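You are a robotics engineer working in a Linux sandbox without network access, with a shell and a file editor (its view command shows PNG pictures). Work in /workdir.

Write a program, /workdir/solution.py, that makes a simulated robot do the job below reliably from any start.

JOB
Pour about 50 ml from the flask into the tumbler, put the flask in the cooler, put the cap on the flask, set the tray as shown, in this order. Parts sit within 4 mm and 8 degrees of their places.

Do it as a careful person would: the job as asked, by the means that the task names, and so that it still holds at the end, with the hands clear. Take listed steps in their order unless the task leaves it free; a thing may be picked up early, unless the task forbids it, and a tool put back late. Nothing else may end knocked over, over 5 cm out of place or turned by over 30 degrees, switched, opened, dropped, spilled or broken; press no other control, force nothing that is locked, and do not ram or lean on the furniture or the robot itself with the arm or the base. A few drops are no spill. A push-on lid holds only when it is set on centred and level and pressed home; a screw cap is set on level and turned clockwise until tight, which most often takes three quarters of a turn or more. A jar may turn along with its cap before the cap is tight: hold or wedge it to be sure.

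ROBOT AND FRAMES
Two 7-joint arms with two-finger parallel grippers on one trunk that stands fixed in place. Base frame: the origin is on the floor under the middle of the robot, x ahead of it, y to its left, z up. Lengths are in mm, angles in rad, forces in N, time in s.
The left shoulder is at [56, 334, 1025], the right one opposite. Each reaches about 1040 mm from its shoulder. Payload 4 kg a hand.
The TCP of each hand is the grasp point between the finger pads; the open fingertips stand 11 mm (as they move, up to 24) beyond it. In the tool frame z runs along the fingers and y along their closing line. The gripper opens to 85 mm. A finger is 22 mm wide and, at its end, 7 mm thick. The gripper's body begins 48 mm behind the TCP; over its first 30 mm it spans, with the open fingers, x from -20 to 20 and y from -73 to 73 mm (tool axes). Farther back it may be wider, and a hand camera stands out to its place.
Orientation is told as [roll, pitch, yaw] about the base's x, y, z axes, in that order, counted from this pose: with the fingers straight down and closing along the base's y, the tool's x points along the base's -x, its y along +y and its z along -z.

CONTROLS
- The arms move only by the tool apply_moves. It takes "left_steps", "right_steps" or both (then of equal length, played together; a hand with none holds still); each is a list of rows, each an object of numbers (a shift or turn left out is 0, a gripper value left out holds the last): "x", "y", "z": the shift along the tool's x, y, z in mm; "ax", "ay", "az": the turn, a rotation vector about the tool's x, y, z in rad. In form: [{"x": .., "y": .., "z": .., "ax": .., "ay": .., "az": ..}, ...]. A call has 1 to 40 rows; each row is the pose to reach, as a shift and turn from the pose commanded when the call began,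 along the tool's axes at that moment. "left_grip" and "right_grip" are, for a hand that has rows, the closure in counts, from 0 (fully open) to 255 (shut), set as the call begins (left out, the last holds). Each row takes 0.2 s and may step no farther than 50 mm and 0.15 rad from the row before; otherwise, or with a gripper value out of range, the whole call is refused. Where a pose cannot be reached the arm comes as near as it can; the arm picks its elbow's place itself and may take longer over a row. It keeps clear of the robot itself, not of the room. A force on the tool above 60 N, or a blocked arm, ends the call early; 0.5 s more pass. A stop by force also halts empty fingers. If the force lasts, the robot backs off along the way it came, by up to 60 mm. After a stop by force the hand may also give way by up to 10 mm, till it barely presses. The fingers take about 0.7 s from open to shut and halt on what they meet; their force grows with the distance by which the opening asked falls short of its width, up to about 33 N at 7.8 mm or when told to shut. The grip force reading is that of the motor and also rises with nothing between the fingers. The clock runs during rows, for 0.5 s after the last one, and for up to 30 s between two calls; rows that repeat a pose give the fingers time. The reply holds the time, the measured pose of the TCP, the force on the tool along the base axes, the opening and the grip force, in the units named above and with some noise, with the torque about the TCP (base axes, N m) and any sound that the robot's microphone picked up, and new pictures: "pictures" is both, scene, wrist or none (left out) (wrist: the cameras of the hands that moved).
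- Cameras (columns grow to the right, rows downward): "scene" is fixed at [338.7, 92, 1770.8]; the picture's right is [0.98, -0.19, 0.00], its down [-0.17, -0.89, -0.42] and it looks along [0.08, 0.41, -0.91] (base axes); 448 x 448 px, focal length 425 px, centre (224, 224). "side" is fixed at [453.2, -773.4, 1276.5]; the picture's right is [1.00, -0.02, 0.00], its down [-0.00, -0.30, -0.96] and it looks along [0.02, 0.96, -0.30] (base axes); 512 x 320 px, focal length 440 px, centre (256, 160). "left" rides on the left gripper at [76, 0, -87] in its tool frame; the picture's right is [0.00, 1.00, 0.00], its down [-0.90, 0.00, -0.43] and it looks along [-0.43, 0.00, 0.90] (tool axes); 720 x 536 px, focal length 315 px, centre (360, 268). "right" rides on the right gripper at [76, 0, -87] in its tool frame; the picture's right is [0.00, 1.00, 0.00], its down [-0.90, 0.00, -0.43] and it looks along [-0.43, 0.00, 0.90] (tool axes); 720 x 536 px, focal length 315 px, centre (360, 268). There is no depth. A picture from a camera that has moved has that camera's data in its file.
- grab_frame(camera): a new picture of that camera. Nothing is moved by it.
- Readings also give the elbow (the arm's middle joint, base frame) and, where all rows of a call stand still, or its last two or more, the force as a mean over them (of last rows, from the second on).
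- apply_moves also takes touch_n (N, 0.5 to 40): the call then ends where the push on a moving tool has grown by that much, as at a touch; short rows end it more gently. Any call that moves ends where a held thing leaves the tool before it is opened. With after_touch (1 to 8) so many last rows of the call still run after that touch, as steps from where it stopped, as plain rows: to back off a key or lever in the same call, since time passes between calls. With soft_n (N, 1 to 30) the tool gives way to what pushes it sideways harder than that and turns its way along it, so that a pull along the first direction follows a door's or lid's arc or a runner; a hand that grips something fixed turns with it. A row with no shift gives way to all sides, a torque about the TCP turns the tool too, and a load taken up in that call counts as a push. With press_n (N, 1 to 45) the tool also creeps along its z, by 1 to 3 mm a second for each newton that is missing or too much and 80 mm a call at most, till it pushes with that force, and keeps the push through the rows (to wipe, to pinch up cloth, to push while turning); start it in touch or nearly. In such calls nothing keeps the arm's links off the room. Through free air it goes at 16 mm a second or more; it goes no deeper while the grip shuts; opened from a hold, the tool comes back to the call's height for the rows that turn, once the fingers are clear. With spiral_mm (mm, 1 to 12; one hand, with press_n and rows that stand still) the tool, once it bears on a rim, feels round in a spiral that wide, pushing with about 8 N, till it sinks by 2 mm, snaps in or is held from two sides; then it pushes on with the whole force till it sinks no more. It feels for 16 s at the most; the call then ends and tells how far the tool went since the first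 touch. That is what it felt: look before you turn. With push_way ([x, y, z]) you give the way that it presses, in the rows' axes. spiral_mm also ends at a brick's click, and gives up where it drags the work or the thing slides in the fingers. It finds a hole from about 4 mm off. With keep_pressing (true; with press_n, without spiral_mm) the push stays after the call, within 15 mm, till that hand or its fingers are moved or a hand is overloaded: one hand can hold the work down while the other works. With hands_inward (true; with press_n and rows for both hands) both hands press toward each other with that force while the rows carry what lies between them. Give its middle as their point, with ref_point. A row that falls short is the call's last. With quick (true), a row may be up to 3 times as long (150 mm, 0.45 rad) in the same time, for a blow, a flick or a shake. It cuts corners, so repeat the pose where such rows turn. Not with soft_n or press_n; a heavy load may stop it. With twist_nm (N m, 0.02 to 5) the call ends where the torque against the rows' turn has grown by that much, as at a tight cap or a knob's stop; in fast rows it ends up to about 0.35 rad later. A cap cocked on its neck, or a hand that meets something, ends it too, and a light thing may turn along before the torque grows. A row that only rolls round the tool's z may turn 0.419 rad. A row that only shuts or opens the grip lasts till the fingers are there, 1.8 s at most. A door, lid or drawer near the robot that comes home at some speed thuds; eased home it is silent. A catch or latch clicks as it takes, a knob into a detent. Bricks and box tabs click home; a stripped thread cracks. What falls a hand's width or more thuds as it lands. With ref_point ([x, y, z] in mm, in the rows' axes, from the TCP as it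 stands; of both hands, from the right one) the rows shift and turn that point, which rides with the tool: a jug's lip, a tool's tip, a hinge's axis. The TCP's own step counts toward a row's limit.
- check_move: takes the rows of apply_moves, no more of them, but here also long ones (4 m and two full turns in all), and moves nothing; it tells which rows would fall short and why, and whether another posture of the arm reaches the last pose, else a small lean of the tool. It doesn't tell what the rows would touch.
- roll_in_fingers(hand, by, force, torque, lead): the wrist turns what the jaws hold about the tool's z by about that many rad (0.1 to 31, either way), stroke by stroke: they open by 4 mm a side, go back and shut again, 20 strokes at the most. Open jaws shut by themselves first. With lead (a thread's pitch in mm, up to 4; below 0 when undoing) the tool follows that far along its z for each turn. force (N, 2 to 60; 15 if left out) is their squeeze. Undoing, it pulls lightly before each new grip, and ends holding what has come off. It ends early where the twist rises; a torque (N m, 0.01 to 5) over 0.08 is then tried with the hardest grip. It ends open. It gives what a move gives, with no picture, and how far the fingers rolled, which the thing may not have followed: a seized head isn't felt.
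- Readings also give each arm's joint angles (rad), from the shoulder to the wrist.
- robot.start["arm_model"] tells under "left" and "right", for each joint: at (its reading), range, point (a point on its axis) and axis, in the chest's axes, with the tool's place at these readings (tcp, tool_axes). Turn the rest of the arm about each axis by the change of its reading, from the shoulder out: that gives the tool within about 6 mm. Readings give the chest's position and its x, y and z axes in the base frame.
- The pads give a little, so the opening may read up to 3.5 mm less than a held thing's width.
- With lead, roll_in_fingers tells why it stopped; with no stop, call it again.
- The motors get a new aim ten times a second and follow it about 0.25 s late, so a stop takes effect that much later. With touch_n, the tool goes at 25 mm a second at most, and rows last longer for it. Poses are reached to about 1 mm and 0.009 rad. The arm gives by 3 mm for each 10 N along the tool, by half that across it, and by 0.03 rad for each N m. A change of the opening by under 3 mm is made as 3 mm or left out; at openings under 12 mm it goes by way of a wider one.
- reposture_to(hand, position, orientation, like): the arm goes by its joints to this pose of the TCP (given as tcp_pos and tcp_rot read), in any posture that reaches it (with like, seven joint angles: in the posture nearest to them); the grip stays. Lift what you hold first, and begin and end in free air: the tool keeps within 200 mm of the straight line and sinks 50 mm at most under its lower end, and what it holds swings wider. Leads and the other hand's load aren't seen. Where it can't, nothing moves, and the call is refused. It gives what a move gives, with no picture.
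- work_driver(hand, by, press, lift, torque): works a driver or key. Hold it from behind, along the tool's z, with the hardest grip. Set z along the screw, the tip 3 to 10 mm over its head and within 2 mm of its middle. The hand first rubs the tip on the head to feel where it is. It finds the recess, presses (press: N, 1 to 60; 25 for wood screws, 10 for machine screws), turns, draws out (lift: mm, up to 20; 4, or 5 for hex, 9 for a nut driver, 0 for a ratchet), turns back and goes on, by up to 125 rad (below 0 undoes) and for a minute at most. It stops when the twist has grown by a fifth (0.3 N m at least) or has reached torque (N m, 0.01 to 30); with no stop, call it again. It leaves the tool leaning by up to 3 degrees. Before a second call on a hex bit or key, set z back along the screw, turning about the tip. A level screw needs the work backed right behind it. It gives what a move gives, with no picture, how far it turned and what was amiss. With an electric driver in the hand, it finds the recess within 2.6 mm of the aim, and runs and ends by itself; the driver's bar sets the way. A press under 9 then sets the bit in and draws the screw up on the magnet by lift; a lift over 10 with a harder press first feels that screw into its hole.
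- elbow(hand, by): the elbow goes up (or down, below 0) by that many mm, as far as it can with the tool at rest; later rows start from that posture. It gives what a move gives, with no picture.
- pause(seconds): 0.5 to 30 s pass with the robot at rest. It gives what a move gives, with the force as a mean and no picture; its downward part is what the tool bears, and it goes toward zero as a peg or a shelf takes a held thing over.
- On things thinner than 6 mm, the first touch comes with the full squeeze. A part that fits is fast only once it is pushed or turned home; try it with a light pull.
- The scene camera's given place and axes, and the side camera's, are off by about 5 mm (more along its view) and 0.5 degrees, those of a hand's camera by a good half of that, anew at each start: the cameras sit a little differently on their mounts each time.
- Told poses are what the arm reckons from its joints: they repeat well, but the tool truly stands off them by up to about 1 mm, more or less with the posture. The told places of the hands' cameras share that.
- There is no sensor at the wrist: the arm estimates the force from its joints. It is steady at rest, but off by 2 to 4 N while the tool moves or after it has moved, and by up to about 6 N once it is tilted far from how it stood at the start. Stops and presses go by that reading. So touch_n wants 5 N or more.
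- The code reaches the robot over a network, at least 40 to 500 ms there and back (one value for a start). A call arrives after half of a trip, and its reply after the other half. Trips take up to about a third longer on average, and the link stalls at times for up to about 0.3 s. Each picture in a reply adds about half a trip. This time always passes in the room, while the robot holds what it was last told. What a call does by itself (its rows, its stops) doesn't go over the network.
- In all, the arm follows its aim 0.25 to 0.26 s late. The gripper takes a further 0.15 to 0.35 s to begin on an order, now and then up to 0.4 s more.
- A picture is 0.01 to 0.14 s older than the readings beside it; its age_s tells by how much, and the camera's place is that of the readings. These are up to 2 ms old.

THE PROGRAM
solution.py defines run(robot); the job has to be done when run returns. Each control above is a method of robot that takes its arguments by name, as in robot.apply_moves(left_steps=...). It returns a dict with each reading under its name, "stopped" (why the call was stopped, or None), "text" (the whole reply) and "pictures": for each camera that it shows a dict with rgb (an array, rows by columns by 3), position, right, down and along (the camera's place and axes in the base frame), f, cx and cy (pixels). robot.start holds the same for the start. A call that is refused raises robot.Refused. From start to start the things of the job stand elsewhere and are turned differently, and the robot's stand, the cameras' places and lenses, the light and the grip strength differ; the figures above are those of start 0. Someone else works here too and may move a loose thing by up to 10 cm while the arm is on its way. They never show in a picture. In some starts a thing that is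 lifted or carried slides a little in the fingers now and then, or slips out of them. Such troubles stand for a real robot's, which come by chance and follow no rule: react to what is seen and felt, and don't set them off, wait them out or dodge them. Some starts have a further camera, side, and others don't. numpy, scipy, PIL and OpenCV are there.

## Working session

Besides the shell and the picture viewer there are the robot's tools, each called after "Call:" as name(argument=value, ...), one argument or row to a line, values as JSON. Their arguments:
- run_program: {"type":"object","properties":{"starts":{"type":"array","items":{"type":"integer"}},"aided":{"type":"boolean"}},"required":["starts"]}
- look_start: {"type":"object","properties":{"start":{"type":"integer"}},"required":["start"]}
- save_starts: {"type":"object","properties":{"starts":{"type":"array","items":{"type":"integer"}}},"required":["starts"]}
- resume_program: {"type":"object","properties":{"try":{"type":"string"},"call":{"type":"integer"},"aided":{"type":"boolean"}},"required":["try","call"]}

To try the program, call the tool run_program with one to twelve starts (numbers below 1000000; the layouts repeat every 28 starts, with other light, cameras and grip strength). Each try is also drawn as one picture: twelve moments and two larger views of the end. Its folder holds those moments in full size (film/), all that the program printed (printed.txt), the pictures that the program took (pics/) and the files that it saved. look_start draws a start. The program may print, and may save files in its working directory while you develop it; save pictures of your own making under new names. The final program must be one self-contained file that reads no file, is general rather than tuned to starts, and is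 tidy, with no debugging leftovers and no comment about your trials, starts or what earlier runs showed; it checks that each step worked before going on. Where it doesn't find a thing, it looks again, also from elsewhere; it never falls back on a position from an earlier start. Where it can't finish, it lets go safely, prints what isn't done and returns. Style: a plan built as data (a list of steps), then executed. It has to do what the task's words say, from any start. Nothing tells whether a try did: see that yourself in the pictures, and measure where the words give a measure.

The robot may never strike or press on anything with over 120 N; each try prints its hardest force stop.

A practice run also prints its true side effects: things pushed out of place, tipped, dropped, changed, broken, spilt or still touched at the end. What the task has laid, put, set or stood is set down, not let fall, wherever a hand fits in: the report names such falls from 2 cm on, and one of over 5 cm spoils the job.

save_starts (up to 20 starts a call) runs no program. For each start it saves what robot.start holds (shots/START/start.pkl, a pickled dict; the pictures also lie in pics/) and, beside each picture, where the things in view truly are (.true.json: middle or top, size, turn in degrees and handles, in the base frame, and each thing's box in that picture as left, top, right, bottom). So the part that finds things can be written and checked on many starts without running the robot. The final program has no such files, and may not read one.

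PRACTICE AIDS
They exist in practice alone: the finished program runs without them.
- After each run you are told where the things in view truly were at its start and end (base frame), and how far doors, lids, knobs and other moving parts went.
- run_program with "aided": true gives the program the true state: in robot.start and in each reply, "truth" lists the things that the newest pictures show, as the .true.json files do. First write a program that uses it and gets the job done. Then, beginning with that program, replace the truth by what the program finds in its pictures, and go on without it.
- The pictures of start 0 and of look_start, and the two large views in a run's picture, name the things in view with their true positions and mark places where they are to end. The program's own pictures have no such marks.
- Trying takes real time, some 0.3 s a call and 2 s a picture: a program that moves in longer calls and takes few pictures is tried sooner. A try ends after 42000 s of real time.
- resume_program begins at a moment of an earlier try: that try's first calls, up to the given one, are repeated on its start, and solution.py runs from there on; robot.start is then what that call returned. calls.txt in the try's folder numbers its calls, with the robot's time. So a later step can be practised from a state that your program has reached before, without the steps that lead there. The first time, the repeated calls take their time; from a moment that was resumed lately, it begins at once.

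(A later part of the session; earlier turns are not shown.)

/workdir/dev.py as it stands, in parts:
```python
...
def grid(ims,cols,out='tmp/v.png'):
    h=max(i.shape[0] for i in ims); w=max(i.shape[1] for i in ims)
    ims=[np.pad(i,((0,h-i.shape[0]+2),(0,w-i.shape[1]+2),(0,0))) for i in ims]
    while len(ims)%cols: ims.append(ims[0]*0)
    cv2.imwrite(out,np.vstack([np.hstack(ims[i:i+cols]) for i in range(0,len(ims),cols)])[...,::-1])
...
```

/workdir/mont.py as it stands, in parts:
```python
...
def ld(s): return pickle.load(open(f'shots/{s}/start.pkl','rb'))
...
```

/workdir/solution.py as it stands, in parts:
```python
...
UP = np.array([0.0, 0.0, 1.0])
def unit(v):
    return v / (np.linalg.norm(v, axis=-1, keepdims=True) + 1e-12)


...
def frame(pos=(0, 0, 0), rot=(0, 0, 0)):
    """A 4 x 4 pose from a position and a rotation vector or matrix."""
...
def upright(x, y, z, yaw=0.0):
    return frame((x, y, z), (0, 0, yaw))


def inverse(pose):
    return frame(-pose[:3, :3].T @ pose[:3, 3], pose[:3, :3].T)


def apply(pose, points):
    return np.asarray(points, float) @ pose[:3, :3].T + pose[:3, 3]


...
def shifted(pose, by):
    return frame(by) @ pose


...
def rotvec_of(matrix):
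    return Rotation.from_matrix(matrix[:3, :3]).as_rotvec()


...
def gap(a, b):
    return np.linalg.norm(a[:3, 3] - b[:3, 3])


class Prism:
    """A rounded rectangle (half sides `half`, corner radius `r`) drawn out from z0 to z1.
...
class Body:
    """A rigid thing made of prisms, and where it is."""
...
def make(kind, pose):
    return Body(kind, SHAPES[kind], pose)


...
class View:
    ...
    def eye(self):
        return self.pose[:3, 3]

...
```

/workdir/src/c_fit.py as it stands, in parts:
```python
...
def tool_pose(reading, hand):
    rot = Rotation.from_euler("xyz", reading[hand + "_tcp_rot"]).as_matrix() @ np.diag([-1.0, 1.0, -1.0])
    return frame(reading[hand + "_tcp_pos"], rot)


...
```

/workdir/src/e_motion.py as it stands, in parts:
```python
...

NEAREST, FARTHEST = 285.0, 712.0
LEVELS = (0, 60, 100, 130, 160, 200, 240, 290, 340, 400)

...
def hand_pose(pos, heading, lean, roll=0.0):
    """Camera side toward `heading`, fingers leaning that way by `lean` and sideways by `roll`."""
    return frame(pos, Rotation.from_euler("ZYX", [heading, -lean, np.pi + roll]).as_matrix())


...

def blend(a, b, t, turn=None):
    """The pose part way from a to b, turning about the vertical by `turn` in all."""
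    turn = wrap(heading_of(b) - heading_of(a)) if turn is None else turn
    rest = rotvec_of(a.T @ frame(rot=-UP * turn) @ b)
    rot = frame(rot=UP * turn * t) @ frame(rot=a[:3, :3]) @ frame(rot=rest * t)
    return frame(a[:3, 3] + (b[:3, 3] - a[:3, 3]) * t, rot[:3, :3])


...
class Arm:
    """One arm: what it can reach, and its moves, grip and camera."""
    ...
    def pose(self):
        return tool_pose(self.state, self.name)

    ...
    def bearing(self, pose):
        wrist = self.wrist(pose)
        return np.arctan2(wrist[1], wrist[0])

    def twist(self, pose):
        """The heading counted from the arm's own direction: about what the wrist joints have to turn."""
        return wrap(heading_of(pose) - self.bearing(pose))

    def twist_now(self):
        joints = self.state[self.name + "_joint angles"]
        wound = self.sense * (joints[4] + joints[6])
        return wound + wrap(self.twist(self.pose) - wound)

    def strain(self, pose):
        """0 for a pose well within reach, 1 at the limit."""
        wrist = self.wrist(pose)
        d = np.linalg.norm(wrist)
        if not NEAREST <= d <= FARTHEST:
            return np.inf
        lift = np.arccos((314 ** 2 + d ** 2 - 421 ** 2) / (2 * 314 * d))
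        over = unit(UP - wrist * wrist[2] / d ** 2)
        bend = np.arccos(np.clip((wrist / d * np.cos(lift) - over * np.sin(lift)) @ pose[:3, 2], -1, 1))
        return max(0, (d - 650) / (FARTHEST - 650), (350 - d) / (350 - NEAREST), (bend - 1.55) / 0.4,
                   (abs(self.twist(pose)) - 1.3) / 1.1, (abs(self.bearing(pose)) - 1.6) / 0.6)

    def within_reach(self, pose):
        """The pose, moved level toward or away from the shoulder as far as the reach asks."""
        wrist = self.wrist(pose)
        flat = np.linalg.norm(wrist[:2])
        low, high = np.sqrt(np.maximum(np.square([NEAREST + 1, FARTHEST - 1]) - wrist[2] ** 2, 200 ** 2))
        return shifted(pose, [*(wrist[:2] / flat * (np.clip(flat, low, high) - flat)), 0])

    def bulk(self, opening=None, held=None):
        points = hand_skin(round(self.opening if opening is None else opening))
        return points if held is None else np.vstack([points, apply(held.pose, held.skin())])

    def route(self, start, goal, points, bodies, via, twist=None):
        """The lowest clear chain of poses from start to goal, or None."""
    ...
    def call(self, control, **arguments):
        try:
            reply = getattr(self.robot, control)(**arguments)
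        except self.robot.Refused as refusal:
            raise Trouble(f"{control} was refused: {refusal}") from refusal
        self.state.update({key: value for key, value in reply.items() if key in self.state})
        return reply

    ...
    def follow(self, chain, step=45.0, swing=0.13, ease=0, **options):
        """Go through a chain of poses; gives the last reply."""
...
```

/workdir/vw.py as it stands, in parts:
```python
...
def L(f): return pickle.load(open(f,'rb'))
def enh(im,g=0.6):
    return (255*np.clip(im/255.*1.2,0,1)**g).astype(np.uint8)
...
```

```bash
cd /workdir && cat dev.py ba.py vw.py truth.py mont.py
```

```text
import glob,pickle,os
exec(''.join(open(f).read() for f in sorted(glob.glob('/workdir/src/*.py'))),globals())
from vw import L,enh
def loadview(f,mounts):
    d=L(f); st=d['st']; P=d['P']
    h=min(('left','right'),key=lambda h:np.linalg.norm(np.array(st[h+'_tcp_pos'])-P['position']))
    v=View(P,mounts[h],Body('hand',hand_parts(st[h+'_grip_width']),tool_pose(st,h))); v.name=f; v.side=h; v.truth=d.get('truth')
    return v
def overlay(v,bodies,others=(),sc=2,crop=None,match=None,flip=False):
    im=cv2.resize(enh(v.rgb),None,fx=sc,fy=sc,interpolation=cv2.INTER_CUBIC); allp=[]
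    for b in bodies:
        if b.kind=='hand': px=v.project(b.lines(v.eye)[:,:3]); w=np.ones(len(px))
        else:
            t=Trace(v,b,[o for o in others if o is not b],3); px=t.pixels
            if not len(t): continue
            o,w=t.match(1.5); w=w*(np.abs(o)<1)
        allp.append(px)
        for p,k in zip(px,w):
            if np.abs(p).max()<5000: cv2.circle(im,tuple(np.round(((p+.5)*sc-.5)*16).astype(int).tolist()),14,(0,255,0) if k>.5 else (255,0,255),-1,cv2.LINE_AA,4)
    if crop and allp:
        p=np.vstack(allp); c=((p.min(0)+p.max(0))/2*sc).astype(int); im=cv2.getRectSubPix(im,(crop,crop) if np.isscalar(crop) else crop,tuple(map(float,c)))
    return im[::-1,::-1].copy() if flip else im
def grid(ims,cols,out='tmp/v.png'):
    h=max(i.shape[0] for i in ims); w=max(i.shape[1] for i in ims)
    ims=[np.pad(i,((0,h-i.shape[0]+2),(0,w-i.shape[1]+2),(0,0))) for i in ims]
    while len(ims)%cols: ims.append(ims[0]*0)
    cv2.imwrite(out,np.vstack([np.hstack(ims[i:i+cols]) for i in range(0,len(ims),cols)])[...,::-1])
np.set_printoptions(precision=2,suppress=True,linewidth=160)
import copy
class Sub(Body):
    def __init__(s,body,i,code):
        p=copy.copy(body.parts[i]); p.edges=code; s.kind=body.kind; s.parts=[p]; s.pose=body.pose; s.full=body
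    def hides(s,p,e,m): return s.full.hides(p,e,m)
def dimcols(t,sub):
    """columns: dx,dy,dr(bottom),dz,dr(top) in the part's frame"""
    part=sub.parts[0]; T=sub.pose@part.pose; p=unapply(T,t.points); push=t.push@T[:3,:3]
    q=np.maximum(np.abs(p[:,:2])-part.half+.0,0)*np.sign(p[:,:2])
    if part.r==0 or (part.wall and part.wall>part.r and part.edges in 'iIfF'):
        a=np.abs(p[:,:2])-part.half; q=(a>=a.max(1,keepdims=True))*np.sign(p[:,:2])
    n=unit(q); u=(p[:,2]-part.z0)/(part.z1-part.z0); r=(push[:,:2]*n).sum(1)
    return push[:,0],push[:,1],r,push[:,2],u
from dev import *
R='runs/004_start6/'
mounts={h:np.eye(4) for h in ('left','right')}
V=[loadview(f,mounts) for f in sorted(glob.glob(R+'t[rl]?.pkl'))+glob.glob('runs/003_start6/t?.pkl')]
tray=make('tray',upright(670,-45,740,-np.pi/2))
# joint: mounts(12) + tray(6) + per view(6 each)
tot=np.zeros(18+6*len(V)); sig=np.r_[[3,3,3,.006,.006,.006]*2,[3,3,.01,0,0,.02],[.3,.3,.3,.0005,.0005,.0005]*len(V)]
for spread in (6,5,4,3,2,1.5,1,1,1):
    Js,O,W=[],[],[]
    for i,v in enumerate(V):
        t=Trace(v,tray,[],2*spread); o,w=t.match(spread); J=np.zeros((len(t),len(tot)))
        Jc=-t.jacobian(v.eye); Rm=v.pose[:3,:3]; Jc=np.c_[Jc[:,:3]@Rm,Jc[:,3:]@Rm]
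        k=0 if v.side=='left' else 6
        J[:,k:k+6]=Jc; J[:,12:18]=t.jacobian(tray.pos); J[:,18+6*i:24+6*i]=Jc
        Js.append(J);O.append(o);W.append(w)
    st,_=solve_step(np.vstack(Js),np.concatenate(O),np.concatenate(W),sig,tot,spread); tot+=st
    mounts['left'][:]=mounts['left']@frame(st[:3],st[3:6]); mounts['right'][:]=mounts['right']@frame(st[6:9],st[9:12])
    tray.pose=shifted(turned(tray.pose,st[15:18],tray.pos),st[12:15])
    for i,v in enumerate(V): v.told=v.told@frame(st[18+6*i:21+6*i],st[21+6*i:24+6*i])
    o=np.concatenate(O);w=np.concatenate(W); print(spread,np.median(np.abs(o[w>.5])),(w>.5).mean())
s=np.array([1,1,1,57.3,57.3,57.3])
print(tot.reshape(-1,6)*s)
pickle.dump((mounts,tray.pose,{v.name:v.told for v in V}),open('tmp/ba.pkl','wb'))
grid([overlay(V[i],[tray,V[i].hand],sc=2.6,flip=True) for i in (5,)],1)
import sys,pickle,numpy as np,cv2
def L(f): return pickle.load(open(f,'rb'))
def enh(im,g=0.6):
    return (255*np.clip(im/255.*1.2,0,1)**g).astype(np.uint8)
def show(files,out='tmp/v.png',cols=2,sc=1.3,flip=True):
    ims=[]
    for f in files:
        im=L(f)['P']['rgb'] if f.endswith('pkl') else cv2.imread(f)[...,::-1]
        im=enh(im)
        if flip: im=im[::-1,::-1]
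        im=cv2.resize(np.ascontiguousarray(im),None,fx=sc,fy=sc,interpolation=cv2.INTER_CUBIC)
        cv2.putText(im,f.split('/')[-1],(5,20),0,0.6,(255,255,0),2)
        ims.append(im)
    while len(ims)%cols: ims.append(ims[0]*0)
    cv2.imwrite(out,np.vstack([np.hstack(ims[i:i+cols]) for i in range(0,len(ims),cols)])[...,::-1])
if __name__=='__main__': show(sys.argv[4:],sys.argv[1],int(sys.argv[2]),float(sys.argv[3]))
import json,glob,numpy as np
from mont import ld
def things(s):
    T={}
    for f in glob.glob(f'shots/{s}/pics/*.true.json'):
        for t in json.load(open(f))['things']:
            p=t.get('centre',t.get('top'))
            if p is None: continue
            T[(t['name'],tuple(p))]=t
    return [T[k] for k in sorted(T)]
if __name__=='__main__':
  names=['flask','tumbler','cap','smoked plum pot','wooden pot lid','toothpick pot','blue tea cup','wooden saucer','drink stirrer','carrying handle','leaflet']
  for s in range(28):
    d=ld(s); T=things(s)
    tr=[t for t in T if t['name']=='bamboo drinks tray'][0]
    a=np.radians(tr['yaw']);R=np.array([[np.cos(a),-np.sin(a)],[np.sin(a),np.cos(a)]]);c=np.array(tr['centre'][:2])
    o=f"{s} {'S' if 'side' in d['pictures'] else '-'} tray{c.astype(int).tolist()} {tr['yaw']:.0f} z{tr['foot_top_z'][0]:.0f} "
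    for n in names:
        for t in T:
            if t['name']==n:
                p=R.T@(np.array(t['centre'][:2])-c)
                o+=f" {n.split()[-1][:4] if 'pot' not in n else n[:4]}({p[0]:.0f},{p[1]:.0f})"
                if n in('carrying handle','leaflet'): o+=f"@{(t['yaw']-tr['yaw']+180)%360-180:.0f}"
    print(o)
import pickle,sys,numpy as np,cv2,json,os
def ld(s): return pickle.load(open(f'shots/{s}/start.pkl','rb'))
if __name__=='__main__':
    ims=[]
    for s in range(12):
        d=ld(s); im=d['pictures']['scene']['rgb'].copy()
        cv2.putText(im,str(s),(5,20),0,0.7,(255,255,0),2); ims.append(im)
    m=np.vstack([np.hstack(ims[i:i+4]) for i in (0,4,8)])
    cv2.imwrite('tmp/m.png',m[...,::-1])
```

View /workdir/start0/pics/000_scene.png

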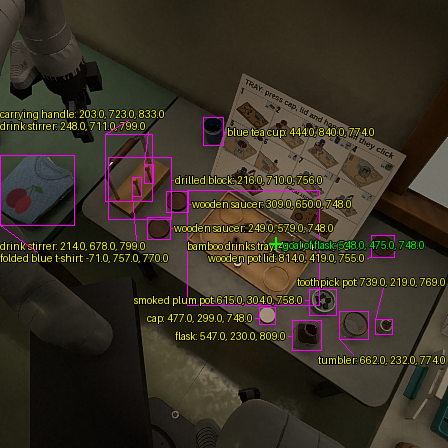

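```bash
cd /workdir && python3 truth.py && python3 - <<'E'
from mont import ld
import json
d=ld(0)
print(d.keys())
print(json.dumps(d['arm_model']))
print(d['text'][:3000] if 'text' in d else '')
E
```

```text
0 S tray[483, 486] -47 z740  flas(231,-128) tumb(308,-42) cap(133,-132) smok(223,-28) wood(275,196) toot(370,5) cup(-285,213) sauc(-228,-108) sauc(-239,-15) stir(-324,-66) stir(-325,-18) hand(-364,-43)@2
1 S tray[458, -474] -137 z740  flas(286,202) tumb(222,-71) smok(201,52) wood(371,156) toot(341,42) cup(-321,197) sauc(-208,57) sauc(-421,-52) stir(-304,-59) stir(-308,-12) hand(-345,-39)@4 leaf(-23,226)@0
2 S tray[421, 479] -49 z740  flas(322,15) tumb(380,114) cap(274,-72) smok(202,4) wood(255,182) toot(190,107) cup(-217,106) sauc(-224,-86) sauc(-217,16) stir(-353,76) stir(-342,123) hand(-387,107)@-12 leaf(-25,260)@4
3 S tray[647, -86] -81 z740  flas(381,-91) tumb(199,-97) smok(295,-52) wood(360,119) toot(206,20) cup(-240,270) sauc(-222,-25) sauc(-208,60) stir(-291,41) stir(-286,89) hand(-328,70)@-7
4 S tray[665, -54] -80 z740  flas(317,-148) tumb(190,-138) cap(381,-179) smok(268,-28) wood(344,133) toot(384,-27) cup(-280,210) sauc(-232,-37) sauc(-195,101) stir(-322,-6) stir(-321,41) hand(-361,18)@-1
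5 S tray[570, -95] -90 z740  flas(360,-114) tumb(263,-64) cap(143,-138) smok(271,21) wood(374,25) toot(-33,-125) cup(-206,53) sauc(-127,-155) sauc(-207,-36) stir(-329,-12) stir(-333,36) hand(-371,9)@5
6 S tray[670, -45] -90 z740  flas(293,-114) tumb(201,-42) smok(210,43) wood(338,150) toot(343,-44) cup(-289,207) sauc(-208,-48) sauc(-387,114) stir(-306,-61) stir(-307,-13) hand(-347,-38)@1
7 S tray[661, -35] -90 z740  flas(317,62) tumb(410,-59) cap(222,-80) smok(408,60) wood(201,24) toot(312,-18) cup(-292,142) sauc(-209,-102) sauc(-214,11) stir(-333,-40) stir(-329,8) hand(-371,-12)@-5
8 S tray[479, -484] -135 z740  flas(377,-134) tumb(-1,-144) smok(231,-13) wood(374,-5) toot(197,-124) cup(-217,40) sauc(-203,-71) sauc(-419,-59) stir(-297,-25) stir(-296,22) hand(-337,-1)@0 leaf(-13,221)@1
9 S tray[523, -427] -137 z740  flas(324,109) tumb(256,-67) cap(121,-132) smok(214,12) wood(389,-30) toot(62,-149) cup(-410,42) sauc(-202,-105) sauc(-207,44) stir(-284,-19) stir(-285,29) hand(-325,5)@0 leaf(-50,215)@3
10 S tray[620, -45] -90 z740  flas(275,-93) tumb(196,-87) cap(408,-127) smok(220,-7) wood(335,162) toot(353,-63) cup(-331,169) sauc(-145,-143) sauc(-202,-41) stir(-315,-44) stir(-315,4) hand(-355,-20)@0
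11 S tray[484, -480] -134 z740  flas(252,32) tumb(196,-108) smok(286,-166) wood(380,73) toot(312,16) cup(-302,103) sauc(-204,-41) sauc(-198,56) stir(-304,-84) stir(-295,-37) hand(-338,-53)@-11
12 S tray[648, -35] -84 z740  flas(422,-14) tumb(308,169) smok(215,20) wood(294,-89) toot(220,-81) cup(-229,148) sauc(-206,9) sauc(-299,196) stir(-282,-17) stir(-274,31) hand(-318,13)@-10
13 S tray[633, -30] -93 z740  flas(239,-57) tumb(361,-80) smok(362,32) wood(202,53) toot(295,43) cup(-400,-4) sauc(-200,35) sauc(-300,136) stir(-271,-107) stir(-271,-59) hand(-311,-83)@1
14 S tray[575, -158] -89 z740  flas(298,-95) tumb(189,-78) smok(383,169) wood(203,112) toot(303,138) cup(-197,-5) sauc(-205,-98) sauc(-432,-36) stir(-304,-28) stir(-305,20) hand(-344,-5)@2
15 S tray[679, -49] -90 z740  flas(338,-99) tumb(206,-102) smok(205,50) wood(314,-6) toot(353,103) cup(-323,115) sauc(-221,-108) sauc(-214,42) stir(-314,-57) stir(-321,-10) hand(-357,-40)@9
16 S tray[456, 473] -46 z740  flas(296,201) tumb(189,43) smok(245,-70) wood(392,-87) toot(279,53) cup(-219,41) sauc(-210,-62) sauc(-326,185) stir(-293,-45) stir(-292,3) hand(-333,-20)@-2
17 S tray[610, -91] -100 z740  flas(406,-63) tumb(343,37) cap(189,97) smok(249,200) wood(306,120) toot(255,-48) cup(-324,145) sauc(-207,-97) sauc(-213,16) stir(-306,-94) stir(-324,-49) hand(-352,-86)@22
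18 S tray[668, -82] -88 z740  flas(310,59) tumb(243,-42) smok(408,50) wood(210,50) toot(371,148) cup(-239,196) sauc(-242,-110) sauc(-408,-14) stir(-236,13) stir(-238,60) hand(-277,35)@3
19 S tray[490, -467] -133 z740  flas(245,-84) tumb(-57,-138) smok(132,-150) wood(207,15) toot(349,61) cup(-192,82) sauc(-212,-98) sauc(-397,-24) stir(-264,70) stir(-268,118) hand(-305,90)@5 leaf(20,217)@-2
20 S tray[631, -96] -90 z740  flas(220,-98) tumb(386,57) cap(403,-56) smok(201,17) wood(295,177) toot(-101,-130) cup(-310,173) sauc(-235,-122) sauc(-227,2) stir(-343,-66) stir(-335,-19) hand(-378,-36)@-10 leaf(-3,211)@-1
21 S tray[622, -104] -93 z740  flas(291,22) tumb(212,-8) smok(287,-89) wood(333,118) toot(66,-135) cup(-315,146) sauc(-194,-109) sauc(-237,-8) stir(-327,-37) stir(-328,11) hand(-368,-15)@2
22 S tray[578, -93] -83 z740  flas(201,-56) tumb(402,98) smok(360,-81) wood(335,170) toot(250,46) cup(-229,319) sauc(-209,79) sauc(-386,189) stir(-292,49) stir(-286,97) hand(-329,78)@-7
23 S tray[619, -126] -89 z740  flas(219,-36) tumb(282,46) cap(360,-51) smok(343,193) wood(380,47) toot(292,-31) cup(-243,232) sauc(-406,-42) sauc(-202,-34) stir(-284,17) stir(-278,64) hand(-320,46)@-7
24 S tray[478, -462] -126 z740  flas(321,-181) tumb(325,137) cap(233,-116) smok(226,-27) wood(342,0) toot(409,-137) cup(-207,239) sauc(-260,-49) sauc(-206,69) stir(-329,18) stir(-331,66) hand(-369,41)@3 leaf(77,225)@-10
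25 S tray[610, -86] -93 z740  flas(314,-71) tumb(220,-31) cap(431,-62) smok(387,59) wood(223,57) toot(344,160) cup(-270,182) sauc(-222,-91) sauc(-206,15) stir(-293,-60) stir(-298,-13) hand(-335,-42)@6 leaf(35,221)@5
26 S tray[627, -47] -96 z740  flas(303,-92) tumb(211,-90) smok(222,70) wood(367,1) toot(253,234) cup(-418,-25) sauc(-215,-26) sauc(-316,129) stir(-292,-117) stir(-297,-69) hand(-335,-98)@6
27 S tray[620, -95] -90 z740  flas(335,-103) tumb(226,-133) smok(233,-40) wood(391,32) toot(268,172) cup(-292,192) sauc(-245,-66) sauc(-233,57) stir(-332,-32) stir(-336,16) hand(-374,-11)@5 leaf(0,224)@0
dict_keys(['stopped', 'text', 'time_s', 'left_tcp_pos', 'left_tcp_rot', 'left_wrist_force', 'left_wrist_torque', 'left_grip_width', 'left_grip_force', 'left_joint angles', 'left_elbow', 'right_tcp_pos', 'right_tcp_rot', 'right_wrist_force', 'right_wrist_torque', 'right_grip_width', 'right_grip_force', 'right_joint angles', 'right_elbow', 'chest position', 'chest axes', 'pictures', 'arm_model'])
{"left": {"at": [-0.72274, 0.08343, 0.59079, 1.56032, -0.04625, 1.51198, -1.82719], "range": [[-3.05433, 3.05433], [-2.19911, 2.19911], [-3.05433, 3.05433], [0.03491, 2.53073], [-3.05433, 3.05433], [-2.04204, 2.04204], [-3.05433, 3.05433]], "point": [[60.0, 330.0, -128.4], [56.4, 334.0, 0.0], [65.4, 350.4, 209.6], [84.7, 360.4, 419.0], [143.5, 560.0, 406.5], [170.5, 662.3, 400.2], [170.6, 662.3, 232.8]], "axis": [[0.0, 0.0, -1.0], [-0.6615, 0.75, 0.0], [0.0625, 0.0551, 0.9965], [-0.9657, 0.2556, 0.0464], [0.2528, 0.9657, -0.0588], [-0.9674, 0.2533, 0.0002], [-0.0002, 0.0001, -1.0]], "slides": [false, false, false, false, false, false, false], "tcp": [170.6, 662.3, 90.7], "tool_axes": [[-1.0, -0.0003, 0.0002], [-0.0003, 1.0, 0.0001], [-0.0002, 0.0001, -1.0]]}, "right": {"at": [0.89117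, 0.44052, 0.01466, 1.15541, -0.00681, 1.54584, 2.26439], "range": [[-3.05433, 3.05433], [-2.19911, 2.19911], [-3.05433, 3.05433], [0.03491, 2.53073], [-3.05433, 3.05433], [-2.04204, 2.04204], [-3.05433, 3.05433]], "point": [[60.0, -330.0, -128.4], [64.2, -333.4, 0.0], [125.5, -267.6, 190.3], [177.0, -193.8, 380.5], [305.3, -29.4, 375.3], [372.8, 52.2, 372.6], [372.6, 52.3, 205.2]], "axis": [[0.0, 0.0, 1.0], [-0.7778, 0.6286, 0.0], [-0.268, -0.3317, -0.9045], [-0.7693, 0.6389, -0.0063], [-0.6388, -0.769, 0.0251], [-0.7692, 0.639, 0.0006], [0.0005, -0.0003, 1.0]], "slides": [false, false, false, false, false, false, false], "tcp": [372.5, 52.3, 63.1], "tool_axes": [[-1.0, -0.0004, 0.0005], [-0.0004, 1.0, 0.0003], [-0.0005, 0.0003, -1.0]]}}
time_s: 0.0
left_tcp_pos: [170.6, 662.3, 1115.5]
left_tcp_rot: [0.0, 0.0, 0.0]
left_wrist_force: [0.0, 0.0, 0.0]
left_wrist_torque: [0.0, 0.0, 0.0]
left_grip_width: 85.2
left_grip_force: 0.0
left_joint angles: [-0.723, 0.084, 0.592, 1.56, -0.047, 1.511, -1.827]
left_elbow: [85.0, 359.8, 1444.0]
right_tcp_pos: [372.6, 52.3, 1088.0]
right_tcp_rot: [0.0, 0.0, 0.0]
right_wrist_force: [0.0, 0.0, 0.0]
right_wrist_torque: [0.0, 0.0, 0.0]
right_grip_width: 85.2
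right_grip_force: 0.0
right_joint angles: [0.892, 0.44, 0.014, 1.155, -0.007, 1.546, 2.264]
right_elbow: [177.1, -194.0, 1404.9]
chest position: [0.0, 0.0, 1024.8]
chest axes: [[1.0, 0.0, 0.0], [0.0, 1.0, 0.0], [0.0, 0.0, 1.0]]
```

```bash
cd /workdir && python3 - <<'E'
from dev import *
d=L('runs/007_start3/data.pkl')
ims=[]
for e in d:
    im=enh(e['P']['rgb'])
    if e['name']!='scene': im=im[::-1,::-1].copy()
    im=cv2.resize(im,None,fx=.7,fy=.7,interpolation=cv2.INTER_AREA)
    cv2.putText(im,e['name']+e.get('side',''),(5,20),0,.6,(255,255,0),2); ims.append(im)
grid(ims,4)
print(d[1]['truth'][:3])
E
cat runs/007_start3/printed.txt | head -30
```

```text
[{'name': 'flask', 'centre': [617.0, -476.0, 809.0], 'size': [50.0, 50.0, 138.0], 'yaw': -7.0, 'tilt': 0, 'foot_top_z': [740.0, 878.0]}, {'name': 'tumbler', 'centre': [582.0, -298.0, 774.0], 'size': [54.0, 53.0, 68.0], 'yaw': -170.0, 'tilt': 0, 'foot_top_z': [740.0, 808.0]}, {'name': 'cooler', 'top': [694.0, -131.0, 748.0], 'size': [56.0, 56.0], 'yaw': 99.0}]
left park 2.2 None [-0.5  0.1  0.   1.5  0.   1.5  0. ] [113.0, 362.0, 1441.0] 0.0 0
right tray2 45.9 None [ 3.1 -1.   1.6  1.6  1.4  1.6 -1.8] [400.9, -346.0, 1271.1] -1.49 0.17
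right side1_0 2.5 None [ 2.  -1.3  1.1  1.6  1.3  1.6 -0.1] [254.0, -684.1, 1144.9] 0.9 0
```

View /workdir/tmp/v.png

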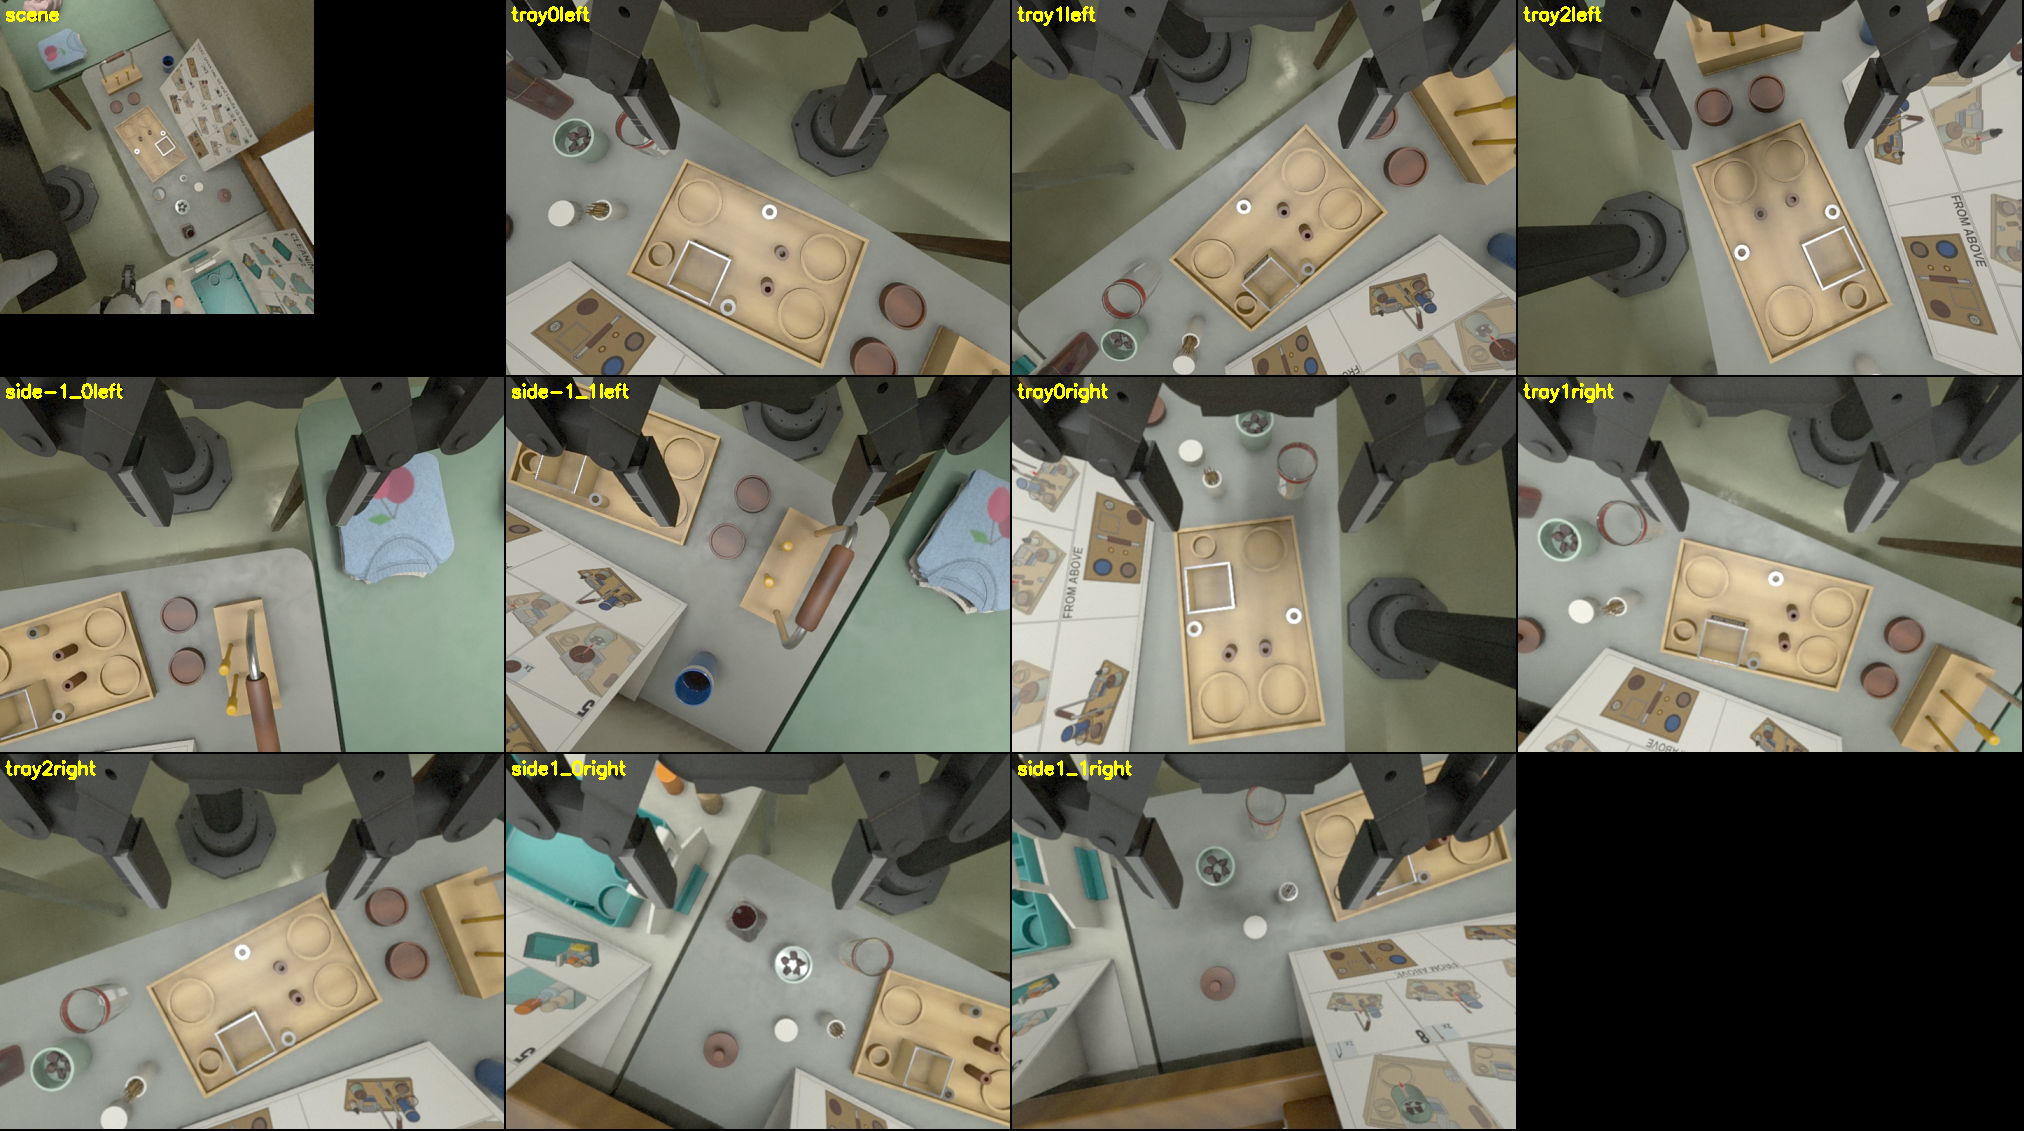

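```bash
cd /workdir && head -c 1200 runs/007_start3/calls.txt; python3 - <<'E'
from dev import *
for s in (3,5,0,1):
  d=L(f'runs/007_start{s}/data.pkl'); print(s)
  for e in d:
    if e['name']=='scene': continue
    h=e['side']; st=e['st']; T=tool_pose(st,h); sh=np.array([60,334 if h=='left' else -334,1025])
    w=T[:3,3]-310*T[:3,2]-sh; dd=np.linalg.norm(w)
    j2=np.pi/2-np.arcsin(w[2]/dd)-np.arccos((421**2+dd**2-314**2)/(2*421*dd))
    print(h,e['name'],np.array(st[h+'_joint angles']),'bear %.2f j2nom %.2f elbowz %.0f nom %.0f'%(np.arctan2(w[1],w[0]),j2,st[h+'_elbow'][2],1025+421*np.cos(j2)))
E
```

```text
1 5.1 s apply_moves
2 7.1 s apply_moves
3 12.2 s apply_moves
4 14.1 s apply_moves
5 14.4 s grab_frame
6 18.5 s apply_moves
7 21.5 s apply_moves
8 24.6 s apply_moves
9 28.1 s apply_moves
10 30.4 s apply_moves
11 34.0 s apply_moves
12 38.3 s apply_moves
13 41.3 s apply_moves
14 44.1 s apply_moves
15 47.7 s apply_moves
16 50.6 s apply_moves
17 53.2 s apply_moves
3
left tray0 [ 0.92  0.98  0.15  0.57  0.17  1.55 -1.41] bear -0.89 j2nom 1.00 elbowz 1258 nom 1254
left tray1 [ 0.47  0.4  -0.24  1.86  0.39  0.3  -0.38] bear -0.66 j2nom 0.39 elbowz 1412 nom 1414
left tray2 [ 0.19  1.07 -0.92  0.61  0.5   1.54  1.15] bear -0.41 j2nom 0.96 elbowz 1231 nom 1266
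left side-1_0 [-0.46  0.13 -0.67  2.03  0.18  0.57 -0.17] bear -0.17 j2nom 0.08 elbowz 1443 nom 1444
left side-1_1 [ 0.41  0.55 -0.1   1.4   0.57  0.99 -1.28] bear -0.49 j2nom 0.55 elbowz 1383 nom 1383
right tray0 [ 2.73 -0.98  1.86  1.18  0.68  1.38  0.94] bear 0.14 j2nom 0.69 elbowz 1263 nom 1349
right tray1 [ 2.91 -0.25  2.46  2.15  0.67  0.23 -0.6 ] bear 0.41 j2nom 0.21 elbowz 1434 nom 1436
right tray2 [ 3.06 -0.96  1.65  1.61  1.37  1.59 -1.83] bear 0.68 j2nom 0.49 elbowz 1271 nom 1397
right side1_0 [ 2.05 -1.29  1.13  1.56  1.33  1.55 -0.12] bear -0.42 j2nom 0.44 elbowz 1145 nom 1405
right side1_1 [ 2.53 -1.14  1.44  1.41  1.59  1.5  -1.03] bear 0.06 j2nom 0.56 elbowz 1206 nom 1382
5
left tray0 [ 1.    0.79  0.07  0.96  0.26  1.37 -1.51] bear -0.98 j2nom 0.80 elbowz 1321 nom 1319
left tray1 [ 0.44  0.31 -0.36  2.03  0.56  0.26 -0.55] bear -0.74 j2nom 0.29 elbowz 1427 nom 1429
left tray2 [ 0.08  0.98 -1.08  0.97  0.57  1.41  1.03] bear -0.46 j2nom 0.78 elbowz 1263 nom 1324
left side-1_0 [-0.96  0.13 -1.1   2.08  0.05  0.56  0.16] bear -0.07 j2nom 0.04 elbowz 1443 nom 1446
left side-1_1 [ 0.35  0.46 -0.24  1.56  0.64  0.9  -1.24] bear -0.51 j2nom 0.45 elbowz 1402 nom 1403
right tray0 [ 2.59 -0.86  1.84  1.48  0.6   1.24  0.91] bear 0.14 j2nom 0.52 elbowz 1305 nom 1390
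right tray1 [ 2.62 -0.08  2.17  2.35  0.36  0.16 -0.33] bear 0.49 j2nom 0.07 elbowz 1445 nom 1445
right tray2 [ 3.06 -0.88  1.61  1.77  1.25  1.58 -2.03] bear 0.79 j2nom 0.38 elbowz 1298 nom 1416
right side1_0 [ 1.85 -1.36  0.87  1.99  1.29  1.71 -0.54] bear -0.54 j2nom 0.15 elbowz 1118 nom 1441
right side1_1 [ 2.38 -1.11  1.29  1.79  1.55  1.65 -1.42] bear 0.09 j2nom 0.32 elbowz 1218 nom 1424
0
left tray0 [ 0.35  0.32  0.37  1.8   0.22  1.04 -1.65] bear -0.09 j2nom 0.32 elbowz 1423 nom 1425
left tray1 [ 0.2  -0.03  0.49  2.42  0.21  0.15 -0.24] bear 0.28 j2nom -0.01 elbowz 1445 nom 1446
left tray2 [-0.09  0.39  0.89  1.82 -0.64  1.23  2.08] bear 0.73 j2nom 0.30 elbowz 1412 nom 1427
left side1_0 [ 0.95  1.08  1.45  0.92 -0.71  1.55 -1.02] bear -0.52 j2nom 0.82 elbowz 1217 nom 1314
left side1_1 [ 0.78  0.72  1.18  1.51 -0.7   0.86  0.07] bear -0.13 j2nom 0.50 elbowz 1339 nom 1395
left side-1_0 [ 0.87 -0.08  2.56  2.08 -0.5   0.9   1.54] bear 1.65 j2nom 0.07 elbowz 1444 nom 1445
left side-1_1 [ 1.63 -0.14  2.46  2.05  0.4   0.53 -0.54] bear 0.83 j2nom 0.12 elbowz 1442 nom 1443
1
right tray0 [-0.52  0.26  0.3   1.89 -0.43  1.08  1.89] bear -0.75 j2nom 0.25 elbowz 1431 nom 1433
right tray1 [-0.17 -0.    0.09  2.4   0.24  0.16 -0.3 ] bear -0.23 j2nom -0.00 elbowz 1446 nom 1446
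right tray2 [ 0.11  0.27  0.    1.86  0.34  1.07 -1.82] bear 0.12 j2nom 0.27 elbowz 1431 nom 1431
right side1_0 [ 0.21 -0.89  1.12  2.17  0.71  1.04  0.13] bear -1.80 j2nom -0.01 elbowz 1294 nom 1446
right side1_1 [ 0.93 -0.04  1.78  2.16  0.41  0.53 -0.62] bear -0.83 j2nom 0.03 elbowz 1445 nom 1446
right side-1_0 [ 0.89  0.96  1.12  0.89 -0.42  1.49 -1.23] bear 0.52 j2nom 0.82 elbowz 1259 nom 1312
right side-1_1 [ 0.65  0.56  0.81  1.54 -0.25  0.74 -0.33] bear 0.15 j2nom 0.48 elbowz 1379 nom 1399
```

```bash
cd /workdir && python3 - <<'E'
import re
s=open('src/e_motion.py').read()
old=s[s.index("    def strain(self, pose):"):s.index("    def bulk(self")]
new='''    def strain(self, pose):
        """0 for a pose well within reach, 1 at the limit."""
        wrist = self.wrist(pose)
        d, flat = np.linalg.norm(wrist), np.linalg.norm(wrist[:2])
        low, high = reach_band(wrist[2])
        if not low <= flat <= high:
            return np.inf
        lift = np.arccos((FOREARM ** 2 + d ** 2 - UPPER_ARM ** 2) / (2 * FOREARM * d))
        over = unit(UP - wrist * wrist[2] / d ** 2)
        bend = np.arccos(np.clip((wrist / d * np.cos(lift) - over * np.sin(lift)) @ pose[:3, 2], -1, 1))
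        return max(0, 1 - (high - flat) / 60, 0.6 - (flat - low) / 80, (bend - 1.55) / 0.4,
                   (abs(self.twist(pose)) - 1.3) / 1.1, (abs(self.bearing(pose)) - 1.6) / 0.6)

    def within_reach(self, pose):
        """The pose, moved level toward or away from the shoulder as far as the reach asks."""
        wrist = self.wrist(pose)
        flat = np.linalg.norm(wrist[:2])
        low, high = reach_band(wrist[2])
        return shifted(pose, [*(wrist[:2] / flat * (np.clip(flat, low + 1, high - 1) - flat)), 0])

'''
s=s.replace(old,new)
s=s.replace("NEAREST, FARTHEST = 285.0, 712.0\n","UPPER_ARM, FOREARM = 421.0, 314.0\nNEAREST, FARTHEST, STEEPEST = 285.0, 712.0, 0.22\n")
s=s.replace('''def blend(a, b''','''def reach_band(height):
    """Least and greatest level distance of the wrist from the shoulder; the upper arm never stands upright."""
    over_elbow = height - UPPER_ARM * np.cos(STEEPEST)
    past_elbow, near, far = np.sqrt(np.maximum(
        np.square([FOREARM, NEAREST, FARTHEST]) - np.square([over_elbow, height, height]), 0))
    return max(UPPER_ARM * np.sin(STEEPEST) + past_elbow, near), far


def blend(a, b''')
open('src/e_motion.py','w').write(s)
E
cat > t_prec.py <<'E'

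import pickle
def run(robot):
    state=dict(robot.start); arm=Arm(robot,state,'right')
    tr=[t for t in robot.start['truth'] if t['name']=='bamboo drinks tray'][0]
    tray=make('tray',upright(*tr['centre'][:2],740,np.radians(tr['yaw'])))
    bodies=[make('leaflet',tray.pose@upright(0,110,0)),Body('stuff',[Prism(0,185,half=(700,400))],tray.pose)]
    via=apply(tray.pose,(0,-150,0))
    def rep(n): print(n,round(state['time_s'],1),np.round(state['right_joint angles'],2),state['right_elbow'])
    def go(goal,n):
        chain=arm.route(arm.pose,goal,arm.bulk(),bodies,via,arm.twist_now()); r=arm.follow(chain); rep(n+' %.1f'%gap(arm.pose,goal))
    go(arm.within_reach(hand_pose(arm.shoulder+(330,-170,90),-.48,0.)),'park')
    for h in (1.4,.3,-1.,.5):
        go(arm.within_reach(hand_pose(tray.pos+(-40,0,230),h,.3)),'tray')
    r=arm.call('elbow',hand='right',by=100); rep('elbow'); print(r['text'][:300])
    print({k:v for k,v in r.items() if k not in('text','truth') and not k.startswith(('left','right'))})
    rng=np.random.default_rng(0); D=[]
    base=arm.pose; cmd=np.eye(4)
    for k in range(40):
        size=[0,.3,.6,1,2,5,10,20][k%8]; d=unit(rng.normal(size=3))*size
        if np.linalg.norm(cmd[:3,3]+d)>np.linalg.norm(cmd[:3,3]-d): d=-d
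        n=1+(k>=16)*2+(k>=32)*3
        rows=[dict(zip('xyz',map(float,d*min(1,(i+1)/min(n,3))))) for i in range(n)]
        before=arm.pose
        arm.call('apply_moves',right_steps=rows); cmd=cmd@frame(d)
        e=inverse(base@cmd)@arm.pose; m=(inverse(before)@arm.pose)[:3,3]
        print(k,size,n,'cum',np.round(e[:3,3],1),np.round(rotvec_of(e)*1000),'step err',np.round(m-d,1))
        if k%8==7:
            b=arm.pose; arm.call('pause',seconds=1); print('  pause',np.round((inverse(b)@arm.pose)[:3,3],1))
E
cat src/*.py t_prec.py > solution.py
```

```text
(no output)
```

Call:
run_program(
  starts=[3],
  aided=true,
)

```text
start 3: the program ran to its end; ended at 84 s after 52 calls; force stops 0; side effects: none; picture: runs/008_start3/film.png
truly, at the start (base frame, mm): flask middle [617.0, -476.0, 809.0], turned -7.0 degrees; tumbler middle [582.0, -298.0, 774.0], turned -170.0 degrees; cooler top [694.0, -131.0, 748.0], turned 99.0 degrees; bamboo drinks tray middle [647.0, -86.0, 760.0], turned -81.0 degrees; wooden saucer middle [588.0, 129.0, 748.0], turned -98.0 degrees; wooden saucer middle [674.0, 129.0, 748.0], turned 91.0 degrees; blue tea cup middle [876.0, 193.0, 774.0], turned 66.0 degrees; drink stirrer middle [642.0, 208.0, 799.0], turned -88.0 degrees; drink stirrer middle [690.0, 210.0, 799.0], turned -88.0 degrees; smoked plum pot middle [642.0, -385.0, 758.0], turned 129.0 degrees; toothpick pot middle [699.0, -286.0, 769.0], turned 66.0 degrees; wooden pot lid middle [821.0, -423.0, 755.0], turned 101.0 degrees; carrying handle middle [665.0, 249.0, 833.0], turned -88.0 degrees; drilled block middle [665.0, 231.0, 756.0], turned 2.0 degrees
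truly, at the end (base frame, mm): flask middle [617.0, -476.0, 809.0], turned -7.0 degrees; tumbler middle [582.0, -298.0, 774.0], turned -170.0 degrees; cooler top [694.0, -131.0, 748.0], turned 99.0 degrees; bamboo drinks tray middle [647.0, -86.0, 760.0], turned -81.0 degrees; wooden saucer middle [588.0, 129.0, 748.0], turned -98.0 degrees; wooden saucer middle [674.0, 129.0, 748.0], turned 91.0 degrees; blue tea cup middle [876.0, 193.0, 774.0], turned 66.0 degrees; drink stirrer middle [642.0, 208.0, 799.0], turned -88.0 degrees; drink stirrer middle [690.0, 210.0, 799.0], turned -88.0 degrees; smoked plum pot middle [642.0, -385.0, 758.0], turned 129.0 degrees; toothpick pot middle [699.0, -286.0, 769.0], turned 66.0 degrees; wooden pot lid middle [821.0, -423.0, 755.0], turned 101.0 degrees; carrying handle middle [665.0, 249.0, 833.0], turned -88.0 degrees; leaflet middle [891.0, -90.0, 873.0], turned -91.0 degrees; cap middle [742.0, -344.0, 748.0], turned 69.0 degrees; drilled block middle [665.0, 231.0, 756.0], turned 2.0 degrees
.8 0.4 0. ]
4 2 1 cum [-0.4  0.7  0.7] [0. 0. 0.] step err [-0.7  0.3  0.4]
5 5 1 cum [-0.   0.2 -0.1] [0. 0. 0.] step err [ 0.4 -0.5 -0.8]
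6 10 1 cum [-1.   0.3  0.4] [ 1. -1. -0.] step err [-1.   0.   0.5]
7 20 1 cum [-0.5  0.5  0.4] [-1. -3. -1.] step err [ 0.5  0.2 -0. ]
  pause [-0.1 -0.1 -0.4]
8 0 1 cum [-0.5  0.4 -0.1] [0. 1. 0.] step err [0. 0. 0.]
9 0.3 1 cum [-0.3  0.5 -0.1] [0. 1. 0.] step err [ 0.3  0.1 -0.1]
10 0.6 1 cum [ 0.3  0.6 -0. ] [0. 1. 0.] step err [0.6 0.1 0.1]
11 1 1 cum [-0.5  0.6 -0. ] [0. 1. 0.] step err [-0.8 -0.   0. ]
12 2 1 cum [-0.3 -0.1  0.3] [0. 1. 0.] step err [ 0.2 -0.7  0.3]
13 5 1 cum [-0.7 -0.2  0.3] [0. 1. 0.] step err [-0.4 -0.1 -0.1]
14 10 1 cum [-0.  -0.1  0. ] [0. 1. 0.] step err [ 0.6  0.2 -0.2]
15 20 1 cum [ 0.2 -0.6  0.1] [1. 1. 0.] step err [ 0.2 -0.5  0. ]
  pause [-0.   0.4  0.1]
16 0 3 cum [ 0.1 -0.   0.1] [0. 1. 0.] step err [-0.   0.1 -0. ]
17 0.3 3 cum [-0.1 -0.1  0.3] [0. 1. 0.] step err [-0.2 -0.1  0.2]
18 0.6 3 cum [ 0.4 -0.7 -0.2] [0. 1. 0.] step err [ 0.5 -0.5 -0.5]
19 1 3 cum [-0.1  0.3  0.2] [0. 1. 0.] step err [-0.5  1.   0.4]
20 2 3 cum [ 0.9  0.  -0.2] [0. 1. 0.] step err [ 1.1 -0.3 -0.3]
21 5 3 cum [ 0.5 -0.2  0.4] [0. 1. 0.] step err [-0.4 -0.2  0.6]
22 10 3 cum [ 0.3 -0.  -0. ] [0. 1. 0.] step err [-0.2  0.1 -0.5]
23 20 3 cum [-0.1 -0.6  0. ] [ 1. -1. -0.] step err [-0.4 -0.6  0.1]
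  pause [ 0.1  0.1 -0.2]
24 0 3 cum [ 0.  -0.5 -0.1] [0. 1. 0.] step err [0. 0. 0.]
25 0.3 3 cum [ 0.3 -0.5 -0.3] [0. 1. 0.] step err [ 0.3  0.  -0.1]
26 0.6 3 cum [ 0.3  0.1 -0.2] [0. 1. 0.] step err [0.  0.6 0.1]
27 1 3 cum [ 0.5 -0.3  0.4] [0. 1. 0.] step err [ 0.2 -0.4  0.6]
28 2 3 cum [ 0.5 -0.2 -0.5] [0. 1. 0.] step err [ 0.   0.1 -1. ]
29 5 3 cum [-0.2 -0.5  0.1] [0. 1. 0.] step err [-0.7 -0.3  0.7]
30 10 3 cum [ 0.3 -0.9  0.7] [-1. -1. -0.] step err [ 0.5 -0.5  0.6]
31 20 3 cum [-0.1 -0.2  0.4] [-1.  1.  0.] step err [-0.4  0.7 -0.2]
  pause [ 0.4 -0.2 -0.4]
32 0 6 cum [ 0.3 -0.4  0. ] [-1.  1.  0.] step err [0. 0. 0.]
33 0.3 6 cum [ 0.  -0.3  0.2] [-1.  1.  0.] step err [-0.2  0.1  0.2]
34 0.6 6 cum [ 0.2 -0.   0.8] [-1.  1.  0.] step err [0.2 0.3 0.6]
35 1 6 cum [-0.1 -0.4  0.1] [-1.  1.  0.] step err [-0.3 -0.3 -0.6]
36 2 6 cum [ 1.1 -0.1  0.4] [-1.  1.  0.] step err [1.2 0.3 0.3]
37 5 6 cum [ 0.2 -0.1 -0. ] [-1.  1.  0.] step err [-0.9  0.  -0.5]
38 10 6 cum [0.4 0.1 0.6] [-1.  1.  0.] step err [0.2 0.2 0.7]
39 20 6 cum [-0.1 -0.2  0.7] [-1.  1.  0.] step err [-0.5 -0.3  0. ]
  pause [ 0.   0.  -0.1]
```

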